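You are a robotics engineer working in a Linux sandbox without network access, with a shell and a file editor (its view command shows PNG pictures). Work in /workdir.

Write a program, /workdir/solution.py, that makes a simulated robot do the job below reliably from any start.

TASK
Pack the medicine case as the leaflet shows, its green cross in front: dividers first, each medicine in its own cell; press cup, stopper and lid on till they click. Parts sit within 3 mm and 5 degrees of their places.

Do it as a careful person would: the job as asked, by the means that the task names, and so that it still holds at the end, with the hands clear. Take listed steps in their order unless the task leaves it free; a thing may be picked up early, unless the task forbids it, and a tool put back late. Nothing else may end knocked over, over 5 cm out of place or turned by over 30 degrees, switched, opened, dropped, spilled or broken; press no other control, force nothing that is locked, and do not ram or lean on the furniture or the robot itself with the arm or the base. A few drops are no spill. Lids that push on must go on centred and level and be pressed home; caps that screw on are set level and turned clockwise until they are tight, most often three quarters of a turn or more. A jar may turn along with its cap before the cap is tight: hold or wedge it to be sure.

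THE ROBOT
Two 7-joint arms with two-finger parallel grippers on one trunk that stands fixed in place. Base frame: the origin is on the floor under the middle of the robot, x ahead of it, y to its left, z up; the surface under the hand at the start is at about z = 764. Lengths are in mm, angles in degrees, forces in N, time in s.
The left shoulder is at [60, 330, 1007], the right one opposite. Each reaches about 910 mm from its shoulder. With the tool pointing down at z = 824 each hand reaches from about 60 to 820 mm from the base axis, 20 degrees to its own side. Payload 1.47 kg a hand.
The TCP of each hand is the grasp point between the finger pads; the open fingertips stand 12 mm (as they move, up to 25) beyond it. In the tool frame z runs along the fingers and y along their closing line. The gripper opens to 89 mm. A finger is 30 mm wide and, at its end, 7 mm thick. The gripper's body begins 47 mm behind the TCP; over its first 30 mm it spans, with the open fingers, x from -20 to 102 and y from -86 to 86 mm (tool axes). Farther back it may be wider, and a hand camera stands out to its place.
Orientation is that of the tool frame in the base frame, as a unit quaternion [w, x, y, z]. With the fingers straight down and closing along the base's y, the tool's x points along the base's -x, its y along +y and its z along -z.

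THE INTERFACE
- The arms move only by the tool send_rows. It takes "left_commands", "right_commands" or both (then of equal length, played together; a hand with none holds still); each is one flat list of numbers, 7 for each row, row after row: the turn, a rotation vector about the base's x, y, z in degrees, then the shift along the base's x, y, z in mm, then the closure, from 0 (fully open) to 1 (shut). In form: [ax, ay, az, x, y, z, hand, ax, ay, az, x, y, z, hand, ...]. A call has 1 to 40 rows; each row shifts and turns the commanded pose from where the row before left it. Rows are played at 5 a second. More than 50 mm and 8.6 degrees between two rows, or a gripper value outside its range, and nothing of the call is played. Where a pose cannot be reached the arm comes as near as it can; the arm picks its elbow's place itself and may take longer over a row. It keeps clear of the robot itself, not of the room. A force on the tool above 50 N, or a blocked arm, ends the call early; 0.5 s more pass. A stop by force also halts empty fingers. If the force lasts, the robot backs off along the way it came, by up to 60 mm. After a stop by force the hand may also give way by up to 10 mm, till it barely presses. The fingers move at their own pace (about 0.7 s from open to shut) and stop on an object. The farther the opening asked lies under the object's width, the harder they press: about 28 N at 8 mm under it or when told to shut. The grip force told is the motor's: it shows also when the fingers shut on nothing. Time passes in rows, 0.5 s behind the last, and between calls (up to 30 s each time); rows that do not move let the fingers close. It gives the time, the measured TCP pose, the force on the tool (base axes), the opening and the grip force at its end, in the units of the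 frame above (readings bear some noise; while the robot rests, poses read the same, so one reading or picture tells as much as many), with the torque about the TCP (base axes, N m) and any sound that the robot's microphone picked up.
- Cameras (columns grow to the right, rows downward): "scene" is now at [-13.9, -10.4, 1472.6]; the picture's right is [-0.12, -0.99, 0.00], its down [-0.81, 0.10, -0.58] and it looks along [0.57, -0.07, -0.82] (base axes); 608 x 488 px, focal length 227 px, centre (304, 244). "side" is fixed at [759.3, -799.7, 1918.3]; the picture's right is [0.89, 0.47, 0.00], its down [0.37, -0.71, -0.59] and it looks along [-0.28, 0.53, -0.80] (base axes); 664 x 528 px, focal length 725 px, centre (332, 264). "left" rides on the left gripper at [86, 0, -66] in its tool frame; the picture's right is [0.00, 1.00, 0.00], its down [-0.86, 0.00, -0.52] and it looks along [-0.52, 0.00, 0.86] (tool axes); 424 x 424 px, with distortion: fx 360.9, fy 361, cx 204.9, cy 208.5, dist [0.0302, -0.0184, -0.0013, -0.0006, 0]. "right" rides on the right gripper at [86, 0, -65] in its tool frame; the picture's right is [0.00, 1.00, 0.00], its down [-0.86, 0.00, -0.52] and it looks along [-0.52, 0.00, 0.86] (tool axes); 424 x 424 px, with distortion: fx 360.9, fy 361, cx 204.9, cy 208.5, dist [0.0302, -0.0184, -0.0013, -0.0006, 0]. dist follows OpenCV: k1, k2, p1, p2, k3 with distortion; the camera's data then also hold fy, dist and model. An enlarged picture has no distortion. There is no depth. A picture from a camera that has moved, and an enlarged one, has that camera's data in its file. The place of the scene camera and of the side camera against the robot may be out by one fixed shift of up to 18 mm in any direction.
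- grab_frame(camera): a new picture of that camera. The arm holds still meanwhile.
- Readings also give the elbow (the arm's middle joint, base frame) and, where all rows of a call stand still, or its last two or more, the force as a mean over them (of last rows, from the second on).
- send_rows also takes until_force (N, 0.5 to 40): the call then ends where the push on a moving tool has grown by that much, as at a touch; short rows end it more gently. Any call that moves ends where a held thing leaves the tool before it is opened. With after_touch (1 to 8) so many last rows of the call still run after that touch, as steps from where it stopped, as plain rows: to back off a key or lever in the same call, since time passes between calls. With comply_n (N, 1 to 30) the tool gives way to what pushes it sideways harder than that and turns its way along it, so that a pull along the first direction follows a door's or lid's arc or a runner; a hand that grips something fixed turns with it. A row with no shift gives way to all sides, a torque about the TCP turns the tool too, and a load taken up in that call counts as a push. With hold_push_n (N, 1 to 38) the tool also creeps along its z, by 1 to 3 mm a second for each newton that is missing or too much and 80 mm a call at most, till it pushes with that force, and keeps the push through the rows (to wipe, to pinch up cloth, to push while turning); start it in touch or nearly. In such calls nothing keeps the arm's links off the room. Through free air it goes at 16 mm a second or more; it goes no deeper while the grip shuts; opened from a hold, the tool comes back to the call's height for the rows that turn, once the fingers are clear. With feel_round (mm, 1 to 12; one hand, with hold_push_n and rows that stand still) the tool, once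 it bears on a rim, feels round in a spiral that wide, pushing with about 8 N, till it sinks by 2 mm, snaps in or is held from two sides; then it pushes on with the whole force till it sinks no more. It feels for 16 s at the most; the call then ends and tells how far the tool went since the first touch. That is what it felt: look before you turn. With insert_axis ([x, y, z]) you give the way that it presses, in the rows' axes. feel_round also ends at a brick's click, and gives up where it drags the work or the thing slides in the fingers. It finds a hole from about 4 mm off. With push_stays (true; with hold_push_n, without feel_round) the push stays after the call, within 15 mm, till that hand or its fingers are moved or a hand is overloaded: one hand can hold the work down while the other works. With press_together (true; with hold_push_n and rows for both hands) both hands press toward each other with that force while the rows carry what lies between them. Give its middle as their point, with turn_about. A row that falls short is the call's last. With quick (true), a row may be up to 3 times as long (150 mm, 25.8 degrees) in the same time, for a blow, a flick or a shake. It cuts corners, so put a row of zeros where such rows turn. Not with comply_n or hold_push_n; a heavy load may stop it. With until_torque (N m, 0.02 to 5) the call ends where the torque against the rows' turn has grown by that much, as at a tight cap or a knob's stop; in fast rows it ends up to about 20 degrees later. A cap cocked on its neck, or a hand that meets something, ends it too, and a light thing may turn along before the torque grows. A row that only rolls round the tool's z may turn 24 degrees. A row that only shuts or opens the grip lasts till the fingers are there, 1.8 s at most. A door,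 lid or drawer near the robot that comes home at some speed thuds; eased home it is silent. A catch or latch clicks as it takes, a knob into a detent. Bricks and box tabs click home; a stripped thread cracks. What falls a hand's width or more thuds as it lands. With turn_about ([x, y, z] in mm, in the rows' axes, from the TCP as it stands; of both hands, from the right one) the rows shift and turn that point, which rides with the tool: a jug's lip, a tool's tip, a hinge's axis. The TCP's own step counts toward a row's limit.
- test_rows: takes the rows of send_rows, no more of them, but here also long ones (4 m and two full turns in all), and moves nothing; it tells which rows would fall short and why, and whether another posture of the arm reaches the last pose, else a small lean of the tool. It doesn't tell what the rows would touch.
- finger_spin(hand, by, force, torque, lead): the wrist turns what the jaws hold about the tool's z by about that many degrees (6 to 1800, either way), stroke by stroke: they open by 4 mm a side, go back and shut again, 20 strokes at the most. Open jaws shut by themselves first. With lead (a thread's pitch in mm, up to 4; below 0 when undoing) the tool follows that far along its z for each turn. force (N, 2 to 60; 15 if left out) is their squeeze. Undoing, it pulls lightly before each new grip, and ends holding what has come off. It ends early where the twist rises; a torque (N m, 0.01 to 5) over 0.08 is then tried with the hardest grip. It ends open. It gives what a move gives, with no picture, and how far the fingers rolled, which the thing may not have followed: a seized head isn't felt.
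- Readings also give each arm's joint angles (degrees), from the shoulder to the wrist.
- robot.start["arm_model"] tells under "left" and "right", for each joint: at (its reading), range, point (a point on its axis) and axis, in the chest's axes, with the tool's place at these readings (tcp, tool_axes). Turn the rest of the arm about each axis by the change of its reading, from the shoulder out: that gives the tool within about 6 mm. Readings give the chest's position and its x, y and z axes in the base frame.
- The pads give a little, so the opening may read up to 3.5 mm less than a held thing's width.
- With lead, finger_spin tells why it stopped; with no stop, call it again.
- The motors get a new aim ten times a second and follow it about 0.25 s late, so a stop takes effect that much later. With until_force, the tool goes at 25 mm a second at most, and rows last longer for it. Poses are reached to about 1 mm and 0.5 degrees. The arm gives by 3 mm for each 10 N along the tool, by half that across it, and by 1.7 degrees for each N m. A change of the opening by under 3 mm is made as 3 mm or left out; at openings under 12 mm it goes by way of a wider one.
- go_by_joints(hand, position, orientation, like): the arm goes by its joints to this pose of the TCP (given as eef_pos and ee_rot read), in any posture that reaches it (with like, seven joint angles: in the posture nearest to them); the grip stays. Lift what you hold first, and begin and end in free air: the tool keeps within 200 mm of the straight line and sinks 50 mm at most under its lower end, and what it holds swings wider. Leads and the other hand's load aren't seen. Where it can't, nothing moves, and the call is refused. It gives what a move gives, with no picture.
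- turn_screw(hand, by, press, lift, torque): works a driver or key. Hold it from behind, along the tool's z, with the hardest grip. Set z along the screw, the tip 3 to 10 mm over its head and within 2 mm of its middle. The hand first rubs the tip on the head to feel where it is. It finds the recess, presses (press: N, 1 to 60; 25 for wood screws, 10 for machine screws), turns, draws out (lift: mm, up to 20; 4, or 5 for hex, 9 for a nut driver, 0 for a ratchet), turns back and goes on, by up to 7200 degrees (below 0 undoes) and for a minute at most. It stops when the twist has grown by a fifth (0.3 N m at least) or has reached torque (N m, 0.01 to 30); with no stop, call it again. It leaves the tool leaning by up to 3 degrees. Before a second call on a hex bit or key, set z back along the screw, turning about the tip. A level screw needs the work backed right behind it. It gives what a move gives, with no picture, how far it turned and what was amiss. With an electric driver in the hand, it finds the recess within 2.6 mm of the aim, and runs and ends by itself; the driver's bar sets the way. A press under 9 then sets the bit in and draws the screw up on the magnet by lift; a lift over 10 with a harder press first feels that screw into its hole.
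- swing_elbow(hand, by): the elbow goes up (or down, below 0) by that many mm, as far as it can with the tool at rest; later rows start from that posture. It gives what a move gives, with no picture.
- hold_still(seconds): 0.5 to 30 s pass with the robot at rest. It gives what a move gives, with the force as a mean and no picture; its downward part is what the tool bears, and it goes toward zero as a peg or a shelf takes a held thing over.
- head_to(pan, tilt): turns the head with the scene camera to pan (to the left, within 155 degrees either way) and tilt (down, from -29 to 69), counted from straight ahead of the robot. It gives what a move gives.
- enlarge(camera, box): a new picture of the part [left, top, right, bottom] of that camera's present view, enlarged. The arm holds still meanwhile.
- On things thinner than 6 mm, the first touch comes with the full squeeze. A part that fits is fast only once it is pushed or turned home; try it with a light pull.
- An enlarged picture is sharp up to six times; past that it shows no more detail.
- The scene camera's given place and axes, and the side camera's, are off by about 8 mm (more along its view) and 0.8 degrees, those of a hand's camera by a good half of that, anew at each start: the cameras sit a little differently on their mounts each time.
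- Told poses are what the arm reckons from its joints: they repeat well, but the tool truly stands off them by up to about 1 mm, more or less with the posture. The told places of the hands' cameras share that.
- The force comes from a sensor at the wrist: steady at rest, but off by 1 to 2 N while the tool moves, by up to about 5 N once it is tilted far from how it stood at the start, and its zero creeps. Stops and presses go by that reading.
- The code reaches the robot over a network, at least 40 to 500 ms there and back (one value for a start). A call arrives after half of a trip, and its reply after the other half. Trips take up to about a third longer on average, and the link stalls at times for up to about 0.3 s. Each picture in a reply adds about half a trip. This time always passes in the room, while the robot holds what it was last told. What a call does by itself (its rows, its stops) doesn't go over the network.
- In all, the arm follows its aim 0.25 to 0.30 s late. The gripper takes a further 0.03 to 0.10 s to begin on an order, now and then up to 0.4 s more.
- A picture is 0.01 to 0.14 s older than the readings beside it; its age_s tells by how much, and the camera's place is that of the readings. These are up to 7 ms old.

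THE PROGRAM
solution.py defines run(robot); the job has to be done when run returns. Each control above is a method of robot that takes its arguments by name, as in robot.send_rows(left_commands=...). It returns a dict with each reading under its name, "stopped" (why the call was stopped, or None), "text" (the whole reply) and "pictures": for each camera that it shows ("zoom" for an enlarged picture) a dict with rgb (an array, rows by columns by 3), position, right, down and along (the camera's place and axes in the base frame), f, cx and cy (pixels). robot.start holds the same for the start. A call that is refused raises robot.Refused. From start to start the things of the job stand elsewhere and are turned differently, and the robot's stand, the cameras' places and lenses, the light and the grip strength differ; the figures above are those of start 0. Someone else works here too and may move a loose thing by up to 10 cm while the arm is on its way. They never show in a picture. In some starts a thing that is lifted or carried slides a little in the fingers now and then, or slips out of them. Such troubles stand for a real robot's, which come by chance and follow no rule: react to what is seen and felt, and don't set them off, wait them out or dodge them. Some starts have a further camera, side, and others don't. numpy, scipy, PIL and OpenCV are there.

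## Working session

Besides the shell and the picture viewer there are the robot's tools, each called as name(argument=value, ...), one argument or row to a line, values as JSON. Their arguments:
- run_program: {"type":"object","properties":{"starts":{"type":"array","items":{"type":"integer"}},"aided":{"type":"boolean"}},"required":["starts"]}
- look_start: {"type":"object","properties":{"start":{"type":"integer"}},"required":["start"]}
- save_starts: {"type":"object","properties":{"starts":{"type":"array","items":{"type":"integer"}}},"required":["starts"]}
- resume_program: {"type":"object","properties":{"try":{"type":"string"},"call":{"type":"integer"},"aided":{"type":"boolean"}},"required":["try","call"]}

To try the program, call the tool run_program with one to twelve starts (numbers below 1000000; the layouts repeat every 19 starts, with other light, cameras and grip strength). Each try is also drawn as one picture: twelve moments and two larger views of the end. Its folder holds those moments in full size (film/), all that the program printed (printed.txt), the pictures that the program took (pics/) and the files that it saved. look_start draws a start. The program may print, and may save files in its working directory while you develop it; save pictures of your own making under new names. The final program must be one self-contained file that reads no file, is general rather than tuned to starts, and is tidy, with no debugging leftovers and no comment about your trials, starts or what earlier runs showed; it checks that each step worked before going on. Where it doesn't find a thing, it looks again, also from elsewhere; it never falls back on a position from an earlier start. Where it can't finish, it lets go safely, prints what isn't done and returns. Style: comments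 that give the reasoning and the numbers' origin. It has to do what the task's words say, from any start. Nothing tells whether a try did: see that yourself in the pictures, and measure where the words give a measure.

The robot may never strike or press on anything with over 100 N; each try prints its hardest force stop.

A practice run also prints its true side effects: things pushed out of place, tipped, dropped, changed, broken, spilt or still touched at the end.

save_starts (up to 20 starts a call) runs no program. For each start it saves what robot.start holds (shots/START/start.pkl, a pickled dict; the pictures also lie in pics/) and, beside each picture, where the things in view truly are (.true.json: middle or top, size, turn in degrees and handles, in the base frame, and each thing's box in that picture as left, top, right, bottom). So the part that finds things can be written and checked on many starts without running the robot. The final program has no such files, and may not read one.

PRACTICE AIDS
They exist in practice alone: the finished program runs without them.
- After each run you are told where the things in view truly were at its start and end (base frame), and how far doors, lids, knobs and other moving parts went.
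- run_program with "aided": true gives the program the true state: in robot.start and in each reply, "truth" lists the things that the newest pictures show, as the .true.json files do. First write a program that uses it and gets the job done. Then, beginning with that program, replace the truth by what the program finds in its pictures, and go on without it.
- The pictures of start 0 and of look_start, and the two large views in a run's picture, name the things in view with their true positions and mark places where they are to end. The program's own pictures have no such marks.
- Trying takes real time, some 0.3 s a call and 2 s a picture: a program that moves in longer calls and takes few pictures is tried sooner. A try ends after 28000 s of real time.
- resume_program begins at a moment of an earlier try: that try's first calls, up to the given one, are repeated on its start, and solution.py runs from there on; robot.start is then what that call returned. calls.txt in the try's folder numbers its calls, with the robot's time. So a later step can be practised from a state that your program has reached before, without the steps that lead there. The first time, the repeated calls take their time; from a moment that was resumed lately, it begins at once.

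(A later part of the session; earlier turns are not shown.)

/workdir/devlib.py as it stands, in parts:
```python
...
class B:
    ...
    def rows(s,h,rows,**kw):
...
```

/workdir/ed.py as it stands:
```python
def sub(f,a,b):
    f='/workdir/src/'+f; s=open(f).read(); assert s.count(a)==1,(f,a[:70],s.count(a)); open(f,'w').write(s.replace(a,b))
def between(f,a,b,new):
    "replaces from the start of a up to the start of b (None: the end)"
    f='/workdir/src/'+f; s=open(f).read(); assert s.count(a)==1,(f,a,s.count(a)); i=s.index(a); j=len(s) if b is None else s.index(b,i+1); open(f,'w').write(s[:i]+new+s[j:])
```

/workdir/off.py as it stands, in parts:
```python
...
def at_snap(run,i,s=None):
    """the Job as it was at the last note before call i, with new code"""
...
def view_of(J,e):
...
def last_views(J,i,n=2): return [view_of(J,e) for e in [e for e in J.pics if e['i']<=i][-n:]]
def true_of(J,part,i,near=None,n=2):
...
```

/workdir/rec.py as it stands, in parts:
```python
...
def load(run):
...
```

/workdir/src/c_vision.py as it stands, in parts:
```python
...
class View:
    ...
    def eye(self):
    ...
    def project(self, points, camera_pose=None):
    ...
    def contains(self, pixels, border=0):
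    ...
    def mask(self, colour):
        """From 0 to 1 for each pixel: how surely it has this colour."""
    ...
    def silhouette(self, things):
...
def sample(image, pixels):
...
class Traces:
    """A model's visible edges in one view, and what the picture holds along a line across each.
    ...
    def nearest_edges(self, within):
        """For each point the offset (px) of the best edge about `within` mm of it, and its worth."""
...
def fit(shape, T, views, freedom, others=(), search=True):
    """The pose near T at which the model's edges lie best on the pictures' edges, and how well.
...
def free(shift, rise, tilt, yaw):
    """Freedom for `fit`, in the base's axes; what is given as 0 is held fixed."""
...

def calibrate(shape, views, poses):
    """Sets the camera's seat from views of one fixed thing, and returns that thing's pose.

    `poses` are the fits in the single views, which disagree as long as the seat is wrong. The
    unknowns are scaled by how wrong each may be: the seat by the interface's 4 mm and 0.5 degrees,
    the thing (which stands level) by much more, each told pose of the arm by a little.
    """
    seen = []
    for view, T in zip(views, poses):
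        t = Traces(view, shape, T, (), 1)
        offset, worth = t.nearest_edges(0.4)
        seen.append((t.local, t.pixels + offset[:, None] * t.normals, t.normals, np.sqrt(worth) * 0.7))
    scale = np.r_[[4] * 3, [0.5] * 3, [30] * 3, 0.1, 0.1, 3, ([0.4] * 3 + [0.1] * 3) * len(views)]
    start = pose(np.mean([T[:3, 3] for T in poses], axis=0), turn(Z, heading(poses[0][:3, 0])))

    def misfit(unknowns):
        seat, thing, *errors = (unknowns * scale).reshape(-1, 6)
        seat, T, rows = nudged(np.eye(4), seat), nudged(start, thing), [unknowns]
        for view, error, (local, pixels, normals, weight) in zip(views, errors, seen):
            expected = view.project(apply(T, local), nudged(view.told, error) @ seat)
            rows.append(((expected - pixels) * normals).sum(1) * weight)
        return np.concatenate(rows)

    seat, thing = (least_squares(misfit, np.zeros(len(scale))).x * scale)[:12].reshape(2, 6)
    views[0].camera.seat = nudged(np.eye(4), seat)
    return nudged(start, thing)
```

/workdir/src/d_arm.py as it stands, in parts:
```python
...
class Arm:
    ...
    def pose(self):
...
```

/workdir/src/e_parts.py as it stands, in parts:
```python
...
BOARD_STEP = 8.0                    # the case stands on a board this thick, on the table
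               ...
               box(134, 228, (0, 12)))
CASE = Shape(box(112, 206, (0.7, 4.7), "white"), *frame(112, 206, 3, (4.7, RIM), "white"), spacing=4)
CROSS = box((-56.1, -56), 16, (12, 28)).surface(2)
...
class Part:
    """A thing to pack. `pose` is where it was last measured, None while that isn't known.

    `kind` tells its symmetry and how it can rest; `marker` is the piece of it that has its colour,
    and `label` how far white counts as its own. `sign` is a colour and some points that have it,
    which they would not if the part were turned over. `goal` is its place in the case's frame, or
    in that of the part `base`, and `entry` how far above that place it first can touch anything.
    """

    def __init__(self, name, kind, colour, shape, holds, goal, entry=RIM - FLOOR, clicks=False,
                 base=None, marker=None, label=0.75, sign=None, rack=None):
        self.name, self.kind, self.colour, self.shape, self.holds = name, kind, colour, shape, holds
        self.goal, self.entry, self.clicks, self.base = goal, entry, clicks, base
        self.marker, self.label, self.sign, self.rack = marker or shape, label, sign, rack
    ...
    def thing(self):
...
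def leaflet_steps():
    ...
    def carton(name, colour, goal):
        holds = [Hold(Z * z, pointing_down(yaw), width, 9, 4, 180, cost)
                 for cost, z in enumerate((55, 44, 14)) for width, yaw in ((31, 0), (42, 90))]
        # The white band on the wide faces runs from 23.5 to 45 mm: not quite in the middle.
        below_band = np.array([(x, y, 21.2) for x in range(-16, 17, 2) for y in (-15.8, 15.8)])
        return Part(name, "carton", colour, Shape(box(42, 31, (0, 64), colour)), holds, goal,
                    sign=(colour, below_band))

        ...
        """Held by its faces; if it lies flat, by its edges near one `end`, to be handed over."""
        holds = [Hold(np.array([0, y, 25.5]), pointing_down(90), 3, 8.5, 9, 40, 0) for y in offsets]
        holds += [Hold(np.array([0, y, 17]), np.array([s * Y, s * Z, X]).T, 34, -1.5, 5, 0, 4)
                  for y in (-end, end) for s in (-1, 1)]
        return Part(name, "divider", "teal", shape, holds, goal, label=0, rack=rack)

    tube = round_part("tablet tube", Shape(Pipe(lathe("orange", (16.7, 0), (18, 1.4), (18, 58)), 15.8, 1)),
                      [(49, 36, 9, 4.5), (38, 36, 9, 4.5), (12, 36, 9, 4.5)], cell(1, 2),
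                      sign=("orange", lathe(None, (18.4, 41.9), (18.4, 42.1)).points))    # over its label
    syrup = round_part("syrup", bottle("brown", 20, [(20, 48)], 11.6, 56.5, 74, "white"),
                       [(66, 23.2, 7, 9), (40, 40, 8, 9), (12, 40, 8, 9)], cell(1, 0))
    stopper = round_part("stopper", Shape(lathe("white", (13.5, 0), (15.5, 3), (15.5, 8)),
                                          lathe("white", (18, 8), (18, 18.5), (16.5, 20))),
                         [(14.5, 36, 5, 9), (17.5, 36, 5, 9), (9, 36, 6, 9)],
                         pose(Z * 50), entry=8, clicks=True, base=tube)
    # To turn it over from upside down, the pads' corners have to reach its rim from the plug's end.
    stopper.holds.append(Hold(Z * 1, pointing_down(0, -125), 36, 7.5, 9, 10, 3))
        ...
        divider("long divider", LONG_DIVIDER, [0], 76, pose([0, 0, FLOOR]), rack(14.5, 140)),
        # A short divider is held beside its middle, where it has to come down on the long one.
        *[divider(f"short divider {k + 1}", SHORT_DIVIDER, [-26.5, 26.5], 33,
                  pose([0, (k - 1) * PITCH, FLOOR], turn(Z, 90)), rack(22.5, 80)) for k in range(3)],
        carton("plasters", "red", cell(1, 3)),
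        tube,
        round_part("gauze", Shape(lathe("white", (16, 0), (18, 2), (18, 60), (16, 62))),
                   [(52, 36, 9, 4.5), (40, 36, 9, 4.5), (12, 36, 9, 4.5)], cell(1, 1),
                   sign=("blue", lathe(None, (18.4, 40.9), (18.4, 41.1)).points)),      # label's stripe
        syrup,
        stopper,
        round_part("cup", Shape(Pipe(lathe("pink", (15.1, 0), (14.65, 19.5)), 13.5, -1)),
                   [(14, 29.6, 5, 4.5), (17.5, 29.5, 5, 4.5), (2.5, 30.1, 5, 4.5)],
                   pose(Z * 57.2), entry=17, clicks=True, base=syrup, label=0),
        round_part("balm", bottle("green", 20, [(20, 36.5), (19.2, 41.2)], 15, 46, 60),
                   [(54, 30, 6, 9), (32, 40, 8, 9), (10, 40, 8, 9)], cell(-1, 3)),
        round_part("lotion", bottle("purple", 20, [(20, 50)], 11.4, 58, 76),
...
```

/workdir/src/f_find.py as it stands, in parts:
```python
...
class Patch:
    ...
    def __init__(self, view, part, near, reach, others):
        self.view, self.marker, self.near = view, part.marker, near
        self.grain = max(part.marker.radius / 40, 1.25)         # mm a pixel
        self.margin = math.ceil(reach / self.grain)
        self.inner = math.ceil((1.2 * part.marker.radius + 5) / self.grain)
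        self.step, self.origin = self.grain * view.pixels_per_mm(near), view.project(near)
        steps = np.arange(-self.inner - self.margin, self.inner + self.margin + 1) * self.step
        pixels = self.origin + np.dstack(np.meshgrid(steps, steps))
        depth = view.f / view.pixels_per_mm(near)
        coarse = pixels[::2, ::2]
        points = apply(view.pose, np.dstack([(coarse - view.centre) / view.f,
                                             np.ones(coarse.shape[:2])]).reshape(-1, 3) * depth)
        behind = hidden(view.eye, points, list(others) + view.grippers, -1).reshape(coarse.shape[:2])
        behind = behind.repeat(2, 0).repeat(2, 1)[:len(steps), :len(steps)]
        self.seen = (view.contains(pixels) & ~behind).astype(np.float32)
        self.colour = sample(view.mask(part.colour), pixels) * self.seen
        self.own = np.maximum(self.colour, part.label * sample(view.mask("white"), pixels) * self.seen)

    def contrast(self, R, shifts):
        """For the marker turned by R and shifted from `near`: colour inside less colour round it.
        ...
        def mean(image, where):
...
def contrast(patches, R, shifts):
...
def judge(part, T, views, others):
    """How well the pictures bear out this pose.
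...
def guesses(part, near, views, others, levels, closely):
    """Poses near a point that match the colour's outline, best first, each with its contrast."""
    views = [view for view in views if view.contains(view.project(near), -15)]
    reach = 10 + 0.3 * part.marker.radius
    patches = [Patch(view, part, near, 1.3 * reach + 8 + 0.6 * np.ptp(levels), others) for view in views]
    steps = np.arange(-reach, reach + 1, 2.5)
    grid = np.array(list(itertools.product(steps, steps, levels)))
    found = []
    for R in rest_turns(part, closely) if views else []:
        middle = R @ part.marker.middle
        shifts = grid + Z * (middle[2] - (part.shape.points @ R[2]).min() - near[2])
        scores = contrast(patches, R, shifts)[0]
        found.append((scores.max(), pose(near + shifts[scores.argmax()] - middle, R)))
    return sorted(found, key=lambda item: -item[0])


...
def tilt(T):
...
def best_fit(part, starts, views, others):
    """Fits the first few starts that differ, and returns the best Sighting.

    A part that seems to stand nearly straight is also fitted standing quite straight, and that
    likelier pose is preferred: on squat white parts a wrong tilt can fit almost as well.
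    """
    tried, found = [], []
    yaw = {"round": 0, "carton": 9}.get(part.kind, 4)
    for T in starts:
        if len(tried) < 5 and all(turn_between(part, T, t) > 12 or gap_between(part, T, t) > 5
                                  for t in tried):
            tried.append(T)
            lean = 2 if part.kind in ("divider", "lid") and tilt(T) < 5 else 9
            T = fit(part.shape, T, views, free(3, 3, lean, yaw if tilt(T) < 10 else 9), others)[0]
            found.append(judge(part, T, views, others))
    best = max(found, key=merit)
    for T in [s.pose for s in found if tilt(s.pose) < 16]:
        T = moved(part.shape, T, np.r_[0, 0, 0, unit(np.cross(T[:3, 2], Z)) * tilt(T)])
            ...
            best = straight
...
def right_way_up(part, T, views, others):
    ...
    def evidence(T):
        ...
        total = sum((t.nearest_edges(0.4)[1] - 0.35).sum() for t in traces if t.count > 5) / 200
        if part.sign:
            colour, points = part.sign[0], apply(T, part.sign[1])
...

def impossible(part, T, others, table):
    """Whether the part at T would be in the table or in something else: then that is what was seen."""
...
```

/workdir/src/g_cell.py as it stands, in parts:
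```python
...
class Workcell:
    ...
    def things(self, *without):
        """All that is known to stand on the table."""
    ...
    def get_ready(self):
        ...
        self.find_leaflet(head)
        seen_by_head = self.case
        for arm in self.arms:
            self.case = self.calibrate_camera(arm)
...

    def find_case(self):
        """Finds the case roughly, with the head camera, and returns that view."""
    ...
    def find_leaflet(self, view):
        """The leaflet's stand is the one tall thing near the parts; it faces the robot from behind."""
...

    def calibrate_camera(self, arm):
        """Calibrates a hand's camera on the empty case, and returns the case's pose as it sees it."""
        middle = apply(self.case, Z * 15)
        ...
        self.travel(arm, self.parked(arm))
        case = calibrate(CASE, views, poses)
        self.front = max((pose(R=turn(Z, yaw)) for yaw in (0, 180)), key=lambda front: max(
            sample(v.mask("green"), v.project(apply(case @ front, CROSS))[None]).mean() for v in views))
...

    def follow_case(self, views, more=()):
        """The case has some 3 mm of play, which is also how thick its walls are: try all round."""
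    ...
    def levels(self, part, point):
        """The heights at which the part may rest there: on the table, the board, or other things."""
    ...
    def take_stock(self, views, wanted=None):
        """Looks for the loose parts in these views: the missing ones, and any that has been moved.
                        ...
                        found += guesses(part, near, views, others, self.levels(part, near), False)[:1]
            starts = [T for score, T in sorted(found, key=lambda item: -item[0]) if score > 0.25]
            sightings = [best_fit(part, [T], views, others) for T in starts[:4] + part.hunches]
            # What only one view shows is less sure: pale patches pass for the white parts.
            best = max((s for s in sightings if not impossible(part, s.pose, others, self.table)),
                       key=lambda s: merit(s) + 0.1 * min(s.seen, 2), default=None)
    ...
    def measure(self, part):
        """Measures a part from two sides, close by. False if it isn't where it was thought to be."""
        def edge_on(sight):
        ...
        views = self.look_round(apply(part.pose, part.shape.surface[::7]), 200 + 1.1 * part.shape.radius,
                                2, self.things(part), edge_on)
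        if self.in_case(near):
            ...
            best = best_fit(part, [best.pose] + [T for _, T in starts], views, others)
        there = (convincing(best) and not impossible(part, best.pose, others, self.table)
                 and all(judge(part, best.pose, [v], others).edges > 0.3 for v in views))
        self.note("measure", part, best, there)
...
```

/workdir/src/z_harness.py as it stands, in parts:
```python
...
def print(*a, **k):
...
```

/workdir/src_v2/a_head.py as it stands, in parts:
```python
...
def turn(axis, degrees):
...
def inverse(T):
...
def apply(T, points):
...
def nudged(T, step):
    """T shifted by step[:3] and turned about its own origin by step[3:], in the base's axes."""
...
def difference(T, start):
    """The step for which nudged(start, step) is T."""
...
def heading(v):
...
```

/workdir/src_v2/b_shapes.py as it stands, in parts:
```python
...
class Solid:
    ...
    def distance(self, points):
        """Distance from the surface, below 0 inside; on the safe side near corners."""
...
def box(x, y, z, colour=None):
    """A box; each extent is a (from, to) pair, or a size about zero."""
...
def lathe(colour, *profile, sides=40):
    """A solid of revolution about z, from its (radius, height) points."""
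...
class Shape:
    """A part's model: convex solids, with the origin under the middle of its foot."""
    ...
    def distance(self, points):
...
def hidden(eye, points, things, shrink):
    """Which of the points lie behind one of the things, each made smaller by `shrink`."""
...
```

View /workdir/v/a.png

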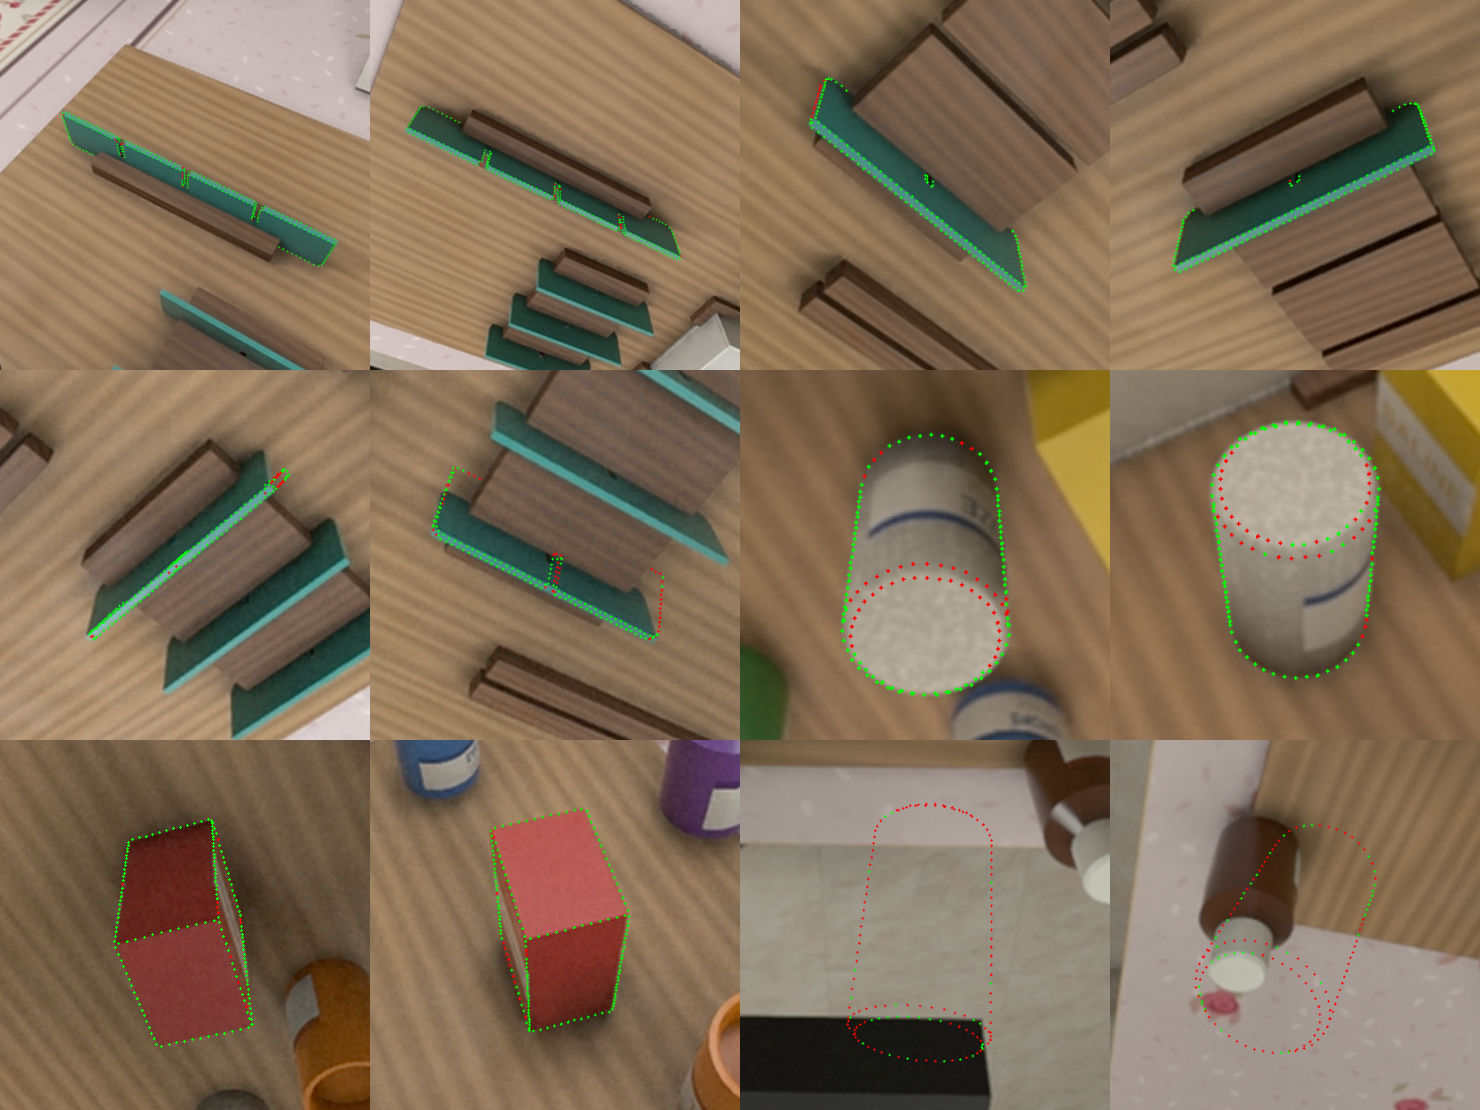

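```bash
cd /workdir && python3 - <<'EOF'
from ed import *
between('f_find.py','        if part.sign:','        kept = ','''        if part.sign is not None:
            points = apply(T, part.sign)
            shown = np.concatenate([
                sample(v.rgb / v.camera.white, v.project(points)[None])[0]
                [v.contains(v.project(points)) & ~hidden(v.eye, points, [(part.shape, T), *others, *v.grippers], 0)]
                for v in views])
            total += 5 * (np.ptp(shown, axis=1) / (shown.max(1) + 0.02)).sum() / (len(shown) + 9)
''')
sub('e_parts.py','''`sign` is a colour and some points that have it,
    which they would not if the part were turned over.''','''`sign` are points of its print that are coloured,
    and would be white if the part were turned over.''')
sub('e_parts.py','sign=(colour, below_band))','sign=below_band)')
sub('e_parts.py','sign=("orange", lathe(None, (18.4, 41.9), (18.4, 42.1)).points))    # over its label','sign=lathe(None, (18.4, 40), (18.4, 44)).points)     # above its label')
sub('e_parts.py','''sign=("blue", lathe(None, (18.4, 40.9), (18.4, 41.1)).points)),      # label's stripe''','''sign=lathe(None, (18.4, 40.3), (18.4, 41.7)).points),    # its label's stripe''')
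sub('f_find.py','''        found.append((scores.max(), pose(''','''        plain = np.abs(R[2]).max() > 0.999      # standing or lying flat is likelier than leaning
        found.append((scores.max() + 0.08 * plain, pose(''')
between('f_find.py','def impossible(',None,'''def impossible(part, T, others, case):
    """Whether the part at T would be in the table or in something else: then that is what was seen."""
    points = apply(T, part.shape.surface)

    def inside(depth, colour=None):
        return np.mean(np.any([solid.distance(apply(inverse(at), points)) < -depth for shape, at in others
                               for solid in shape.solids if colour in (None, solid.colour)] or [[0]], axis=0))

    return (BEDROCK.distance(apply(inverse(case), points)).min() < 0
            or inside(4) > 0.15 or inside(-2.5, part.colour) > 0.6)
''')
sub('e_parts.py','''CASE = Shape(''','''BEDROCK = Shape(box(3000, 3000, (-500, -BOARD_STEP - 6)), box((-90, 200), 800, (-500, -6)))  # surely solid
CASE = Shape(''')
sub('g_cell.py','impossible(part, s.pose, others, self.table)','impossible(part, s.pose, others, self.case)')
sub('g_cell.py','impossible(part, best.pose, others, self.table)','impossible(part, best.pose, others, self.case)')
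sub('g_cell.py','''                                2, self.things(part), edge_on)''','''                                2 if part.sure > 0.2 else 4, self.things(part), edge_on)''')
sub('g_cell.py','''        """Measures a part from two sides, close by. False if it isn't where it was thought to be."""''','''        """Measures a part from close by; False if it isn't where it was thought to be.

        Two sides are enough, unless it is in doubt which way up the part is.
        """''')
sub('g_cell.py','''and all(judge(part, best.pose, [v], others).edges > 0.3 for v in views))''','''and sum(judge(part, best.pose, [v], others).edges > 0.3 for v in views) >= 2)''')
sub('g_cell.py','if score > 0.25]','if score > 0.33]')
EOF
python3 - <<'EOF'
exec(open('/workdir/off.py').read())
for run in sorted(glob.glob('/workdir/runs/015*')):
    d=pickle.load(open(run+'/rec.pkl','rb')); s=d['snaps'][-1]; s0=[q for q in d['snaps'] if q['tag'].startswith('stock')][0]; K=s0['case']
    print(run[-2:],difference(s['arms'][0][1]@K,K),'case yaw %.2f'%heading(K[:3,0]))
EOF
export OMP_NUM_THREADS=1 OPENBLAS_NUM_THREADS=1; (python3 t41.py 015 0 & python3 t41.py 015 1; wait) 2>&1 | tail -5; python3 t41b.py | cut -c1-110 | grep -v -E "^(balm|eye|lid|lotion|syrup|stopper)"
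```

```text
38 [ 0.22 -0.45  1.09  0.02  0.01 -0.39] case yaw -0.21
39 [-1.03 -0.76  1.15  0.07  0.1  -0.26] case yaw -0.09
41 [-0.2  -0.8   1.11 -0.03 -0.13  0.05] case yaw 0.11
42 [-0.52  1.03  1.35  0.02 -0.04  0.68] case yaw 0.24
43 [ 0.58  0.46  0.38  0.12  0.04 -0.11] case yaw 0.03
44 [-0.14  0.19  1.17  0.07 -0.02  0.35] case yaw 0.12
45 [ 0.53 -0.83 -0.43  0.02  0.02 -0.44] case yaw -0.43
47 [-1.65  0.79  2.09 -0.03  0.05  0.39] case yaw 0.29
48 [-0.91 -1.05  3.25 -0.06  0.03 -0.11] case yaw 0.08
50 [ 0.85  1.63  1.11  0.04 -0.    0.07] case yaw -0.04
52 [-0.86  0.59  1.11  0.06  0.07  0.09] case yaw 0.09
54 [-0.24 -0.45  1.04 -0.04  0.06  0.06] case yaw 0.11
158 max time 12
38 277 plasters True e0.79 c0.78 [-0.4  0.5  0.9] tilt 180 0 sure 0.49 
43 102 short divider 1 False e0.34 c0.41 [-18.  -10.3  40.9] tilt 46 0 sure 0.00 fell
43 319 gauze True e0.46 c0.73 [ 0.6 -0.9  0.6] tilt 180 0 sure 0.08 
43 365 gauze True e0.49 c0.80 [ 0.4 -1.   1.1] tilt 179 0 sure 0.04 fell
43 412 gauze True e0.45 c0.78 [ 0.9 -0.5  1.5] tilt 179 0 sure 0.00 fell
45 71 long divider True e0.77 c0.49 [ 2.9 -1.2 -1. ] tilt 0 0 sure 0.19 
45 178 short divider 2 True e0.75 c0.73 [3.1 0.6 0.2] tilt 0 1 sure 0.14 
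48 104 short divider 1 False e0.39 c0.35 [17.6 -8.1 48.5] tilt 0 0 sure 0.00 fell
48 164 short divider 2 False e0.77 c0.54 [ 98.3  40.3 -15.7] tilt 27 0 sure 0.00 
48 195 short divider 2 False e0.74 c0.26 [104.2   5.8 -23.7] tilt 31 0 sure 0.00 fell
48 226 short divider 2 False e0.81 c0.62 [ 97.3   3.7 -20.4] tilt 8 0 sure 0.00 fell
39 279 gauze False e0.21 c0.21 [229.8 727.7 -15.8] tilt 91 0 sure 0.00 
39 292 gauze False e0.38 c0.74 [391.5 395.1 -27.4] tilt 87 0 sure 0.00 
39 296 gauze False e0.40 c0.72 [391.7 395.9 -27.6] tilt 90 0 sure 0.00 
42 70 long divider True e0.78 c0.51 [-2.7  1.8  0.2] tilt 0 0 sure 0.19 
42 199 short divider 3 True e0.74 c0.73 [-3.7  0.5  0.7] tilt 0 0 sure 0.18 
47 70 long divider True e0.78 c0.52 [-2.9  1.3  1.3] tilt 0 0 sure 0.23 
47 461 stopper True e0.64 c0.83 [-0.3  1.3  4. ] tilt 0 0 sure 0.42 
50 336 gauze True e0.47 c0.76 [ 0.2 -0.1  1. ] tilt 179 0 sure 0.25 
50 348 gauze False e0.16 c0.00 [-60.  -39.5 -16.6] tilt 91 0 sure 0.00 
50 353 gauze True e0.53 c0.78 [ 0.3 -0.6  1.4] tilt 180 0 sure 0.09 
50 456 tablet tube False e0.31 c0.45 [ 9.2 16.2 43.8] tilt 89 0 sure 0.00 
54 229 gauze True e0.53 c0.74 [-1.1  0.1  1.3] tilt 180 0 sure 0.11 
cup              n= 9 e min 0.59 c min 0.54 sure [0.07, 0.16, 0.18] sd [0.9 0.7 0.9]
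gauze            n= 3 e min 0.53 c min 0.60 sure [0.14, 0.16, 0.17] sd [0.5 0.2 1.1]
long divider     n=11 e min 0.63 c min 0.48 sure [0.12, 0.18, 0.19] sd [1.  0.7 0.9]
plasters         n=13 e min 0.56 c min 0.64 sure [0.18, 0.7, 1.43] sd [0.7 0.6 0.3]
saline           n= 6 e min 0.57 c min 0.65 sure [0.38, 1.9, 2.25] sd [1.2 0.2 0.4]
short divider 1  n=17 e min 0.65 c min 0.43 sure [0.0, 0.1, 0.13] sd [1.3 0.4 0.6]
short divider 2  n=12 e min 0.73 c min 0.57 sure [0.03, 0.12, 0.14] sd [1.3 0.4 0.8]
short divider 3  n=17 e min 0.71 c min 0.55 sure [0.0, 0.13, 0.15] sd [1.2 0.6 0.8]
tablet tube      n=17 e min 0.52 c min 0.60 sure [0.45, 1.23, 1.48] sd [0.7 0.5 1.8]
```

```bash
cd /workdir && python3 - <<'EOF'
from ed import *
between('f_find.py','        if part.sign is not None:','        kept = ','''        if part.sign:
            sense, points = part.sign
            twins = apply(T, [points, points * [1, 1, -1] + 2 * part.shape.middle * Z])
            leads = []
            for view in views:
                red, _, blue = np.log(sample(view.rgb + 9, view.project(twins)) / view.camera.white).T
                behind = hidden(view.eye, np.vstack(twins), [(part.shape, T), *others, *view.grippers], 0)
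                in_sight = (view.contains(view.project(twins)) & ~behind.reshape(2, -1)).all(0)
                leads += list(np.clip(sense * (red - blue), 0, 0.5)[in_sight] @ [1, -1])
            total += 4 * sum(leads) / (len(leads) + 9)
''')
sub('e_parts.py','''`sign` are points of its print that are coloured,
    and would be white if the part were turned over.''','''`sign` tells points of its print that are reddish
    (1) or bluish (-1), and would be white if it were turned over.''')
sub('e_parts.py','sign=below_band)','sign=(1, below_band))')
sub('e_parts.py','sign=lathe(None, (18.4, 40), (18.4, 44)).points)  ','sign=(1, lathe(None, (18.4, 40), (18.4, 44)).points))')
sub('e_parts.py','''sign=lathe(None, (18.4, 40.3), (18.4, 41.7)).points),  ''','''sign=(-1, lathe(None, (18.4, 40.3), (18.4, 41.7)).points)),''')
between('c_vision.py','def calibrate(',None,'''def calibrate(shape, views, poses):
    """Sets the cameras' seats and offsets from views of one fixed thing, and returns its pose.

    `poses` are the fits in the single views, which disagree as long as the seats are wrong. The
    unknowns are scaled by how wrong each may be, after the interface: a seat by 4 mm and 0.5
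    degrees, an arm by 1 mm, each told pose by a little more; the thing stands level.
    """
    cameras, seen = list(dict.fromkeys(view.camera for view in views)), []
    for view, T in zip(views, poses):
        t = Traces(view, shape, T, (), 1)
        offset, worth = t.nearest_edges(0.4)
        seen.append((t.local, t.pixels + offset[:, None] * t.normals, t.normals, np.sqrt(worth) * 0.7))
    scale = np.array([[30, 30, 30, 0.1, 0.1, 3]] + [[4, 4, 4, 0.5, 0.5, 0.5], [1, 1, 1, 0, 0, 0]] * len(cameras)
                     + [[0.4, 0.4, 0.4, 0.1, 0.1, 0.1]] * len(views))
    start = pose(np.mean([T[:3, 3] for T in poses], axis=0), turn(Z, heading(poses[0][:3, 0])))

    def adopt(unknowns):
        steps = iter(unknowns.reshape(-1, 6) * scale)
        T = nudged(start, next(steps))
        for camera in cameras:
            camera.seat, camera.offset = nudged(np.eye(4), next(steps)), nudged(np.eye(4), next(steps))
        return T, steps

    def misfit(unknowns):
        (T, errors), rows = adopt(unknowns), [unknowns]
        for view, error, (local, pixels, normals, weight) in zip(views, errors, seen):
            expected = view.project(apply(T, local), nudged(view.pose, error))
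            rows.append(((expected - pixels) * normals).sum(1) * weight)
        return np.concatenate(rows)

    return adopt(least_squares(misfit, np.zeros(scale.size)).x)[0]
''')
between('g_cell.py','        seen_by_head = self.case\n','    def find_case(self):','''        views, poses = zip(*[look for arm in self.arms for look in self.look_at_case(arm)])
        seen_by_head, self.case = self.case, calibrate(CASE, views, poses)
        for arm in self.arms:
            arm.aim = arm.camera.offset @ arm.aim
        head.camera.offset = self.case @ inverse(seen_by_head)
        self.find_leaflet(head)
        self.front = max((pose(R=turn(Z, yaw)) for yaw in (0, 180)), key=lambda front: max(
            sample(v.mask("green"), v.project(apply(self.case @ front, CROSS))[None]).mean() for v in views))

''')
sub('g_cell.py','''    def calibrate_camera(self, arm):
        """Calibrates a hand's camera on the empty case, and returns the case's pose as it sees it."""''','''    def look_at_case(self, arm):
        """Views of the empty case from all round, each with the case's pose as it shows there."""''')
between('g_cell.py','        case = calibrate(CASE, views, poses)\n        self.front','    def follow_case','''        return zip(views, poses)

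''')
EOF
cat > t43.py <<'EOF'
# joint calibration on recorded runs
exec(open('off.py').read())
for run in sorted(glob.glob('runs/015*'))[int(sys.argv[1])::2]:
    d=load(run); s=[q for q in d['snaps'] if q['tag'].startswith('stock')][0]; J=at_snap(d,s['i'],s); K=J.case
    I=[q['i'] for q in d['snaps'] if q['tag'].startswith('calib')]; E=[e for e in J.pics if e['i'] in I]
    tc=[t for e in E for t in e['truth'] if t['name']=='medicine case'][0]
    V=[view_of(J,e) for e in E]; P=[fit(CASE,K,[v],free(2,3,1,1)) for v in V]; keep=[k for k in range(len(V)) if P[k][1]>0.66]
    rel=[inverse(v.pose)@p[0] for v,p in zip(V,P)]
    for a in J.arms: a.camera.seat=np.eye(4); a.camera.offset=np.eye(4)
    P=[v.pose@r for v,r in zip(V,rel)]; t0=time.time()
    T=calibrate(CASE,[V[k] for k in keep],[P[k] for k in keep])
    print(run[-2:],len(keep),'old',apply(K,Z*20)-tc['centre'],'%.2f'%heading(K[:3,0]),'new',apply(T,Z*20)-tc['centre'],'%.2f'%heading(T[:3,0]),J.arms[0].camera.offset[:3,3],'%.0fs'%(time.time()-t0))
EOF
export OMP_NUM_THREADS=1 OPENBLAS_NUM_THREADS=1; (python3 t43.py 0 & python3 t43.py 1; wait)
cat > t44.py <<'EOF'
exec(open('off.py').read())
d=load('015_start48'); s=[s for s in d['snaps'] if s['tag']=='measure short divider 1'][1]
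J=at_snap(d,s['i'],s); p=J.P['short divider 1']; V=last_views(J,s['i'],2); p.fell=True
near=apply(p.pose,p.marker.middle); print(near,tilt(p.pose),J.case[:3,3],[T[:3,3] for _,T in J.furniture]); others=J.things(p)
G=guesses(p,near,V,others,J.levels(p,near),True)
for sc,T in G[:8]: print('%.2f'%sc,apply(T,p.shape.middle),tilt(T),heading(T[:3,1]))
T=pose([460,120,772]); print(judge(p,T,V,others)[1:],best_fit(p,[T],V,others))
EOF
python3 t44.py
```

```text
39 12 old [-0.96  0.21 -0.86] -0.09 new [-0.48  0.62 -1.58] 0.12 [-0.38 -0.38  0.19] 0s
42 12 old [0.71 0.71 0.72] 0.24 new [0.98 0.18 0.05] -0.07 [-0.2   0.35  0.26] 0s
44 12 old [-0.71  0.91 -0.33] 0.12 new [-0.65  0.9  -0.82] -0.09 [-0.06  0.09  0.31] 1s
47 12 old [-0.75  0.55  1.05] 0.29 new [0.06 0.2  0.09] 0.13 [-0.68  0.36  0.45] 0s
50 12 old [ 0.07 -0.08  0.37] -0.04 new [-0.38 -0.87 -0.09] -0.05 [0.43 0.72 0.28] 1s
54 12 old [-0.94  0.45  0.12] 0.11 new [-0.84  0.68 -0.41] 0.11 [-0.04 -0.2   0.24] 1s
38 12 old [-0.42  0.69  1.07] -0.21 new [-0.53  0.96  0.43] -0.00 [ 0.14 -0.2   0.2 ] 1s
41 12 old [-0.09  0.42  0.28] 0.11 new [ 0.04  0.83 -0.31] 0.05 [-0.15 -0.35  0.24] 1s
43 11 old [ 0.5  -0.29  0.5 ] 0.03 new [ 0.19 -0.54  0.16] 0.05 [0.31 0.16 0.06] 0s
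45 12 old [ 0.81 -0.21 -0.45] -0.43 new [ 0.51  0.19 -0.38] -0.19 [ 0.25 -0.37 -0.07] 0s
48 11 old [-1.05  0.01  0.64] 0.08 new [-0.52  0.56 -1.48] 0.20 [-0.27 -0.5   0.54] 0s
52 12 old [0.71 0.38 0.06] 0.09 new [ 1.13  0.1  -0.46] 0.06 [-0.32  0.24  0.23] 1s
[459.66  97.75 805.76] 0.0 [429.34 -90.19 772.66] [array([819.81, -52.45, 769.13]), array([533.52, 200.11, 771.9 ]), array([368.63, 119.88, 772.29]), array([413.63, 119.94, 772.23]), array([458.63, 120.01, 772.17])]
0.54 [438.09  98.69 837.66] 0.0 90.0
0.54 [438.09  98.69 837.66] 0.0 90.0
0.53 [438.09 106.19 837.66] 0.0 -96.00000000000001
0.53 [438.09 106.19 837.66] 0.0 -96.00000000000001
0.53 [435.59 106.19 837.66] 0.0 96.00000000000001
0.53 [435.59 106.19 837.66] 0.0 96.00000000000001
0.48 [440.59 106.19 833.13] 45.079618301314554 -96.00000000000001
0.47 [440.59 106.19 833.93] 43.999999999999986 90.0
(0.4856869526825044, 0.4884428381919861, 1.4138014316558838) Sighting(pose=array([[  1.  ,   0.  ,  -0.  , 459.4 ],
       [ -0.  ,   1.  ,   0.  , 119.99],
       [  0.  ,  -0.  ,   1.  , 773.8 ],
       [  0.  ,   0.  ,   0.  ,   1.  ]]), edges=0.7821050300237784, colour=0.5329916477203369, seen=1.5661225318908691)
```

```bash
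cd /workdir && python3 - <<'EOF'
from ed import *
sub('f_find.py','''        self.seen = (view.contains(pixels) & ~behind).astype(np.float32)
''','''        # Where another teal part shows, in front or behind, the colour tells nothing.
        alike = [thing for thing in others if thing[0].solids[0].colour == part.colour == "teal"]
        self.seen = (view.contains(pixels) & ~behind) * (1 - sample(np.float32(view.silhouette(alike)), pixels))
''')
sub('f_find.py','''        scores = contrast(patches, R, shifts)[0]
''','''        scores = contrast(patches, R, shifts)[0] - 0.001 * (grid[:, 2] - min(levels))    # things fall
''')
sub('f_find.py','if len(tried) < 5 and all(','if len(tried) < 5 + 4 * part.fell and all(')
EOF
python3 t44.py | cut -c1-150; cat > t45.py <<'EOF'
# search + measure of a dropped part on recorded views
exec(open('off.py').read())
for run,name in (('015_start48','short divider 1'),('015_start43','short divider 1'),('015_start41','short divider 1'),('014_start21','short divider 2')):
    d=load(run); S=d['snaps']; i0=[k for k,e in enumerate(d['log'],1) if 'left the tool' in str(e.get('reply',{}).get('stopped'))][0]
    s=[s for s in S if s['i']>i0 and s['tag']=='stock '+name][0]; m=[q for q in S if q['i']>s['i'] and q['tag']=='measure '+name][0]
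    J=at_snap(d,s['i'],s); p=J.P[name]; p.fell=True; p.pose=None
    J.note=lambda *a:print('   ',a[0],a[1].name,a[2].pose[:3,3] if isinstance(a[2],Sighting) else a[2],'tilt %.0f'%tilt(a[2].pose) if isinstance(a[2],Sighting) else '',np.array(a[2][1:]) if isinstance(a[2],Sighting) else '',a[3:])
    V=[view_of(J,e) for e in J.pics if i0<e['i']<=s['i']]; t0=time.time(); J.take_stock(V,p)
    if p.pose is not None:
        W=last_views(J,m['i'],2); J.look_round=lambda *a,**k:W; J.take_stock=lambda *a:None; ok=J.measure(p)
        t=true_of(J,p,m['i'],p.last_seen); print(run,ok,p.last_seen,t and (t['centre'],t['tilt']),'%.0fs'%(time.time()-t0))
EOF
python3 t45.py
```

```text
[459.66  97.75 805.76] 0.0 [429.34 -90.19 772.66] [array([819.81, -52.45, 769.13]), array([533.52, 200.11, 771.9 ]), array([368.63, 119.88, 772.29]), 
0.49 [458.09 121.19 789.66] 0.0 90.0
0.49 [458.09 121.19 789.66] 0.0 90.0
0.49 [458.09 121.19 793.66] 0.0 96.00000000000001
0.49 [458.09 121.19 793.66] 0.0 96.00000000000001
0.48 [460.59 121.19 793.66] 0.0 -96.00000000000001
0.48 [460.59 121.19 793.66] 0.0 -96.00000000000001
0.45 [460.59 123.69 795.13] 45.079618301314554 -96.00000000000001
0.45 [465.59 123.69 785.93] 43.999999999999986 90.0
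(0.4856869526825044, 0.4884428381919861, 1.4138014316558838) Sighting(pose=array([[  1.  ,   0.  ,  -0.  , 459.4 ],
       [ -0.  ,   1.  ,   0.  , 119.99],
       [  0.  ,  -0.  ,   1.  , 773.8 ],
       [  0.  ,   0.  ,   0.  ,   1.  ]]), edges=0.7821050300237784, colour=0.5329916477203369, seen=1.5661225318908691)
    stock short divider 1 [459.63 121.1  768.33] tilt 0 [0.87 0.66 0.73] ()
    measure short divider 1 [459.4  119.99 773.81] tilt 0 [0.78 0.53 1.57] (True,)
015_start48 True [459.4  119.99 790.81] ([460.0, 120.0, 789.0], 0) 2s
    stock short divider 1 [414.69 121.04 767.78] tilt 1 [0.8  0.55 0.88] ()
    measure short divider 1 [415.34 119.19 772.97] tilt 0 [0.73 0.48 1.49] (True,)
015_start43 True [415.34 119.19 789.97] ([415.0, 119.0, 789.0], 0) 1s
    stock short divider 1 [518.27 305.36 852.74] tilt 93 [0.48 0.57 1.  ] ()
    measure short divider 1 [518.66 319.66 786.24] tilt 89 [0.7  0.73 1.14] (True,)
015_start41 True [535.66 319.86 786.64] ([536.0, 320.0, 785.0], 90) 4sTraceback (most recent call last):
  File "/workdir/t45.py", line 4, in <module>
    d=load(run); S=d['snaps']; i0=[k for k,e in enumerate(d['log'],1) if 'left the tool' in str(e.get('reply',{}).get('stopped'))][0]
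                   ~^^^^^^^^^
KeyError: 'snaps'
```

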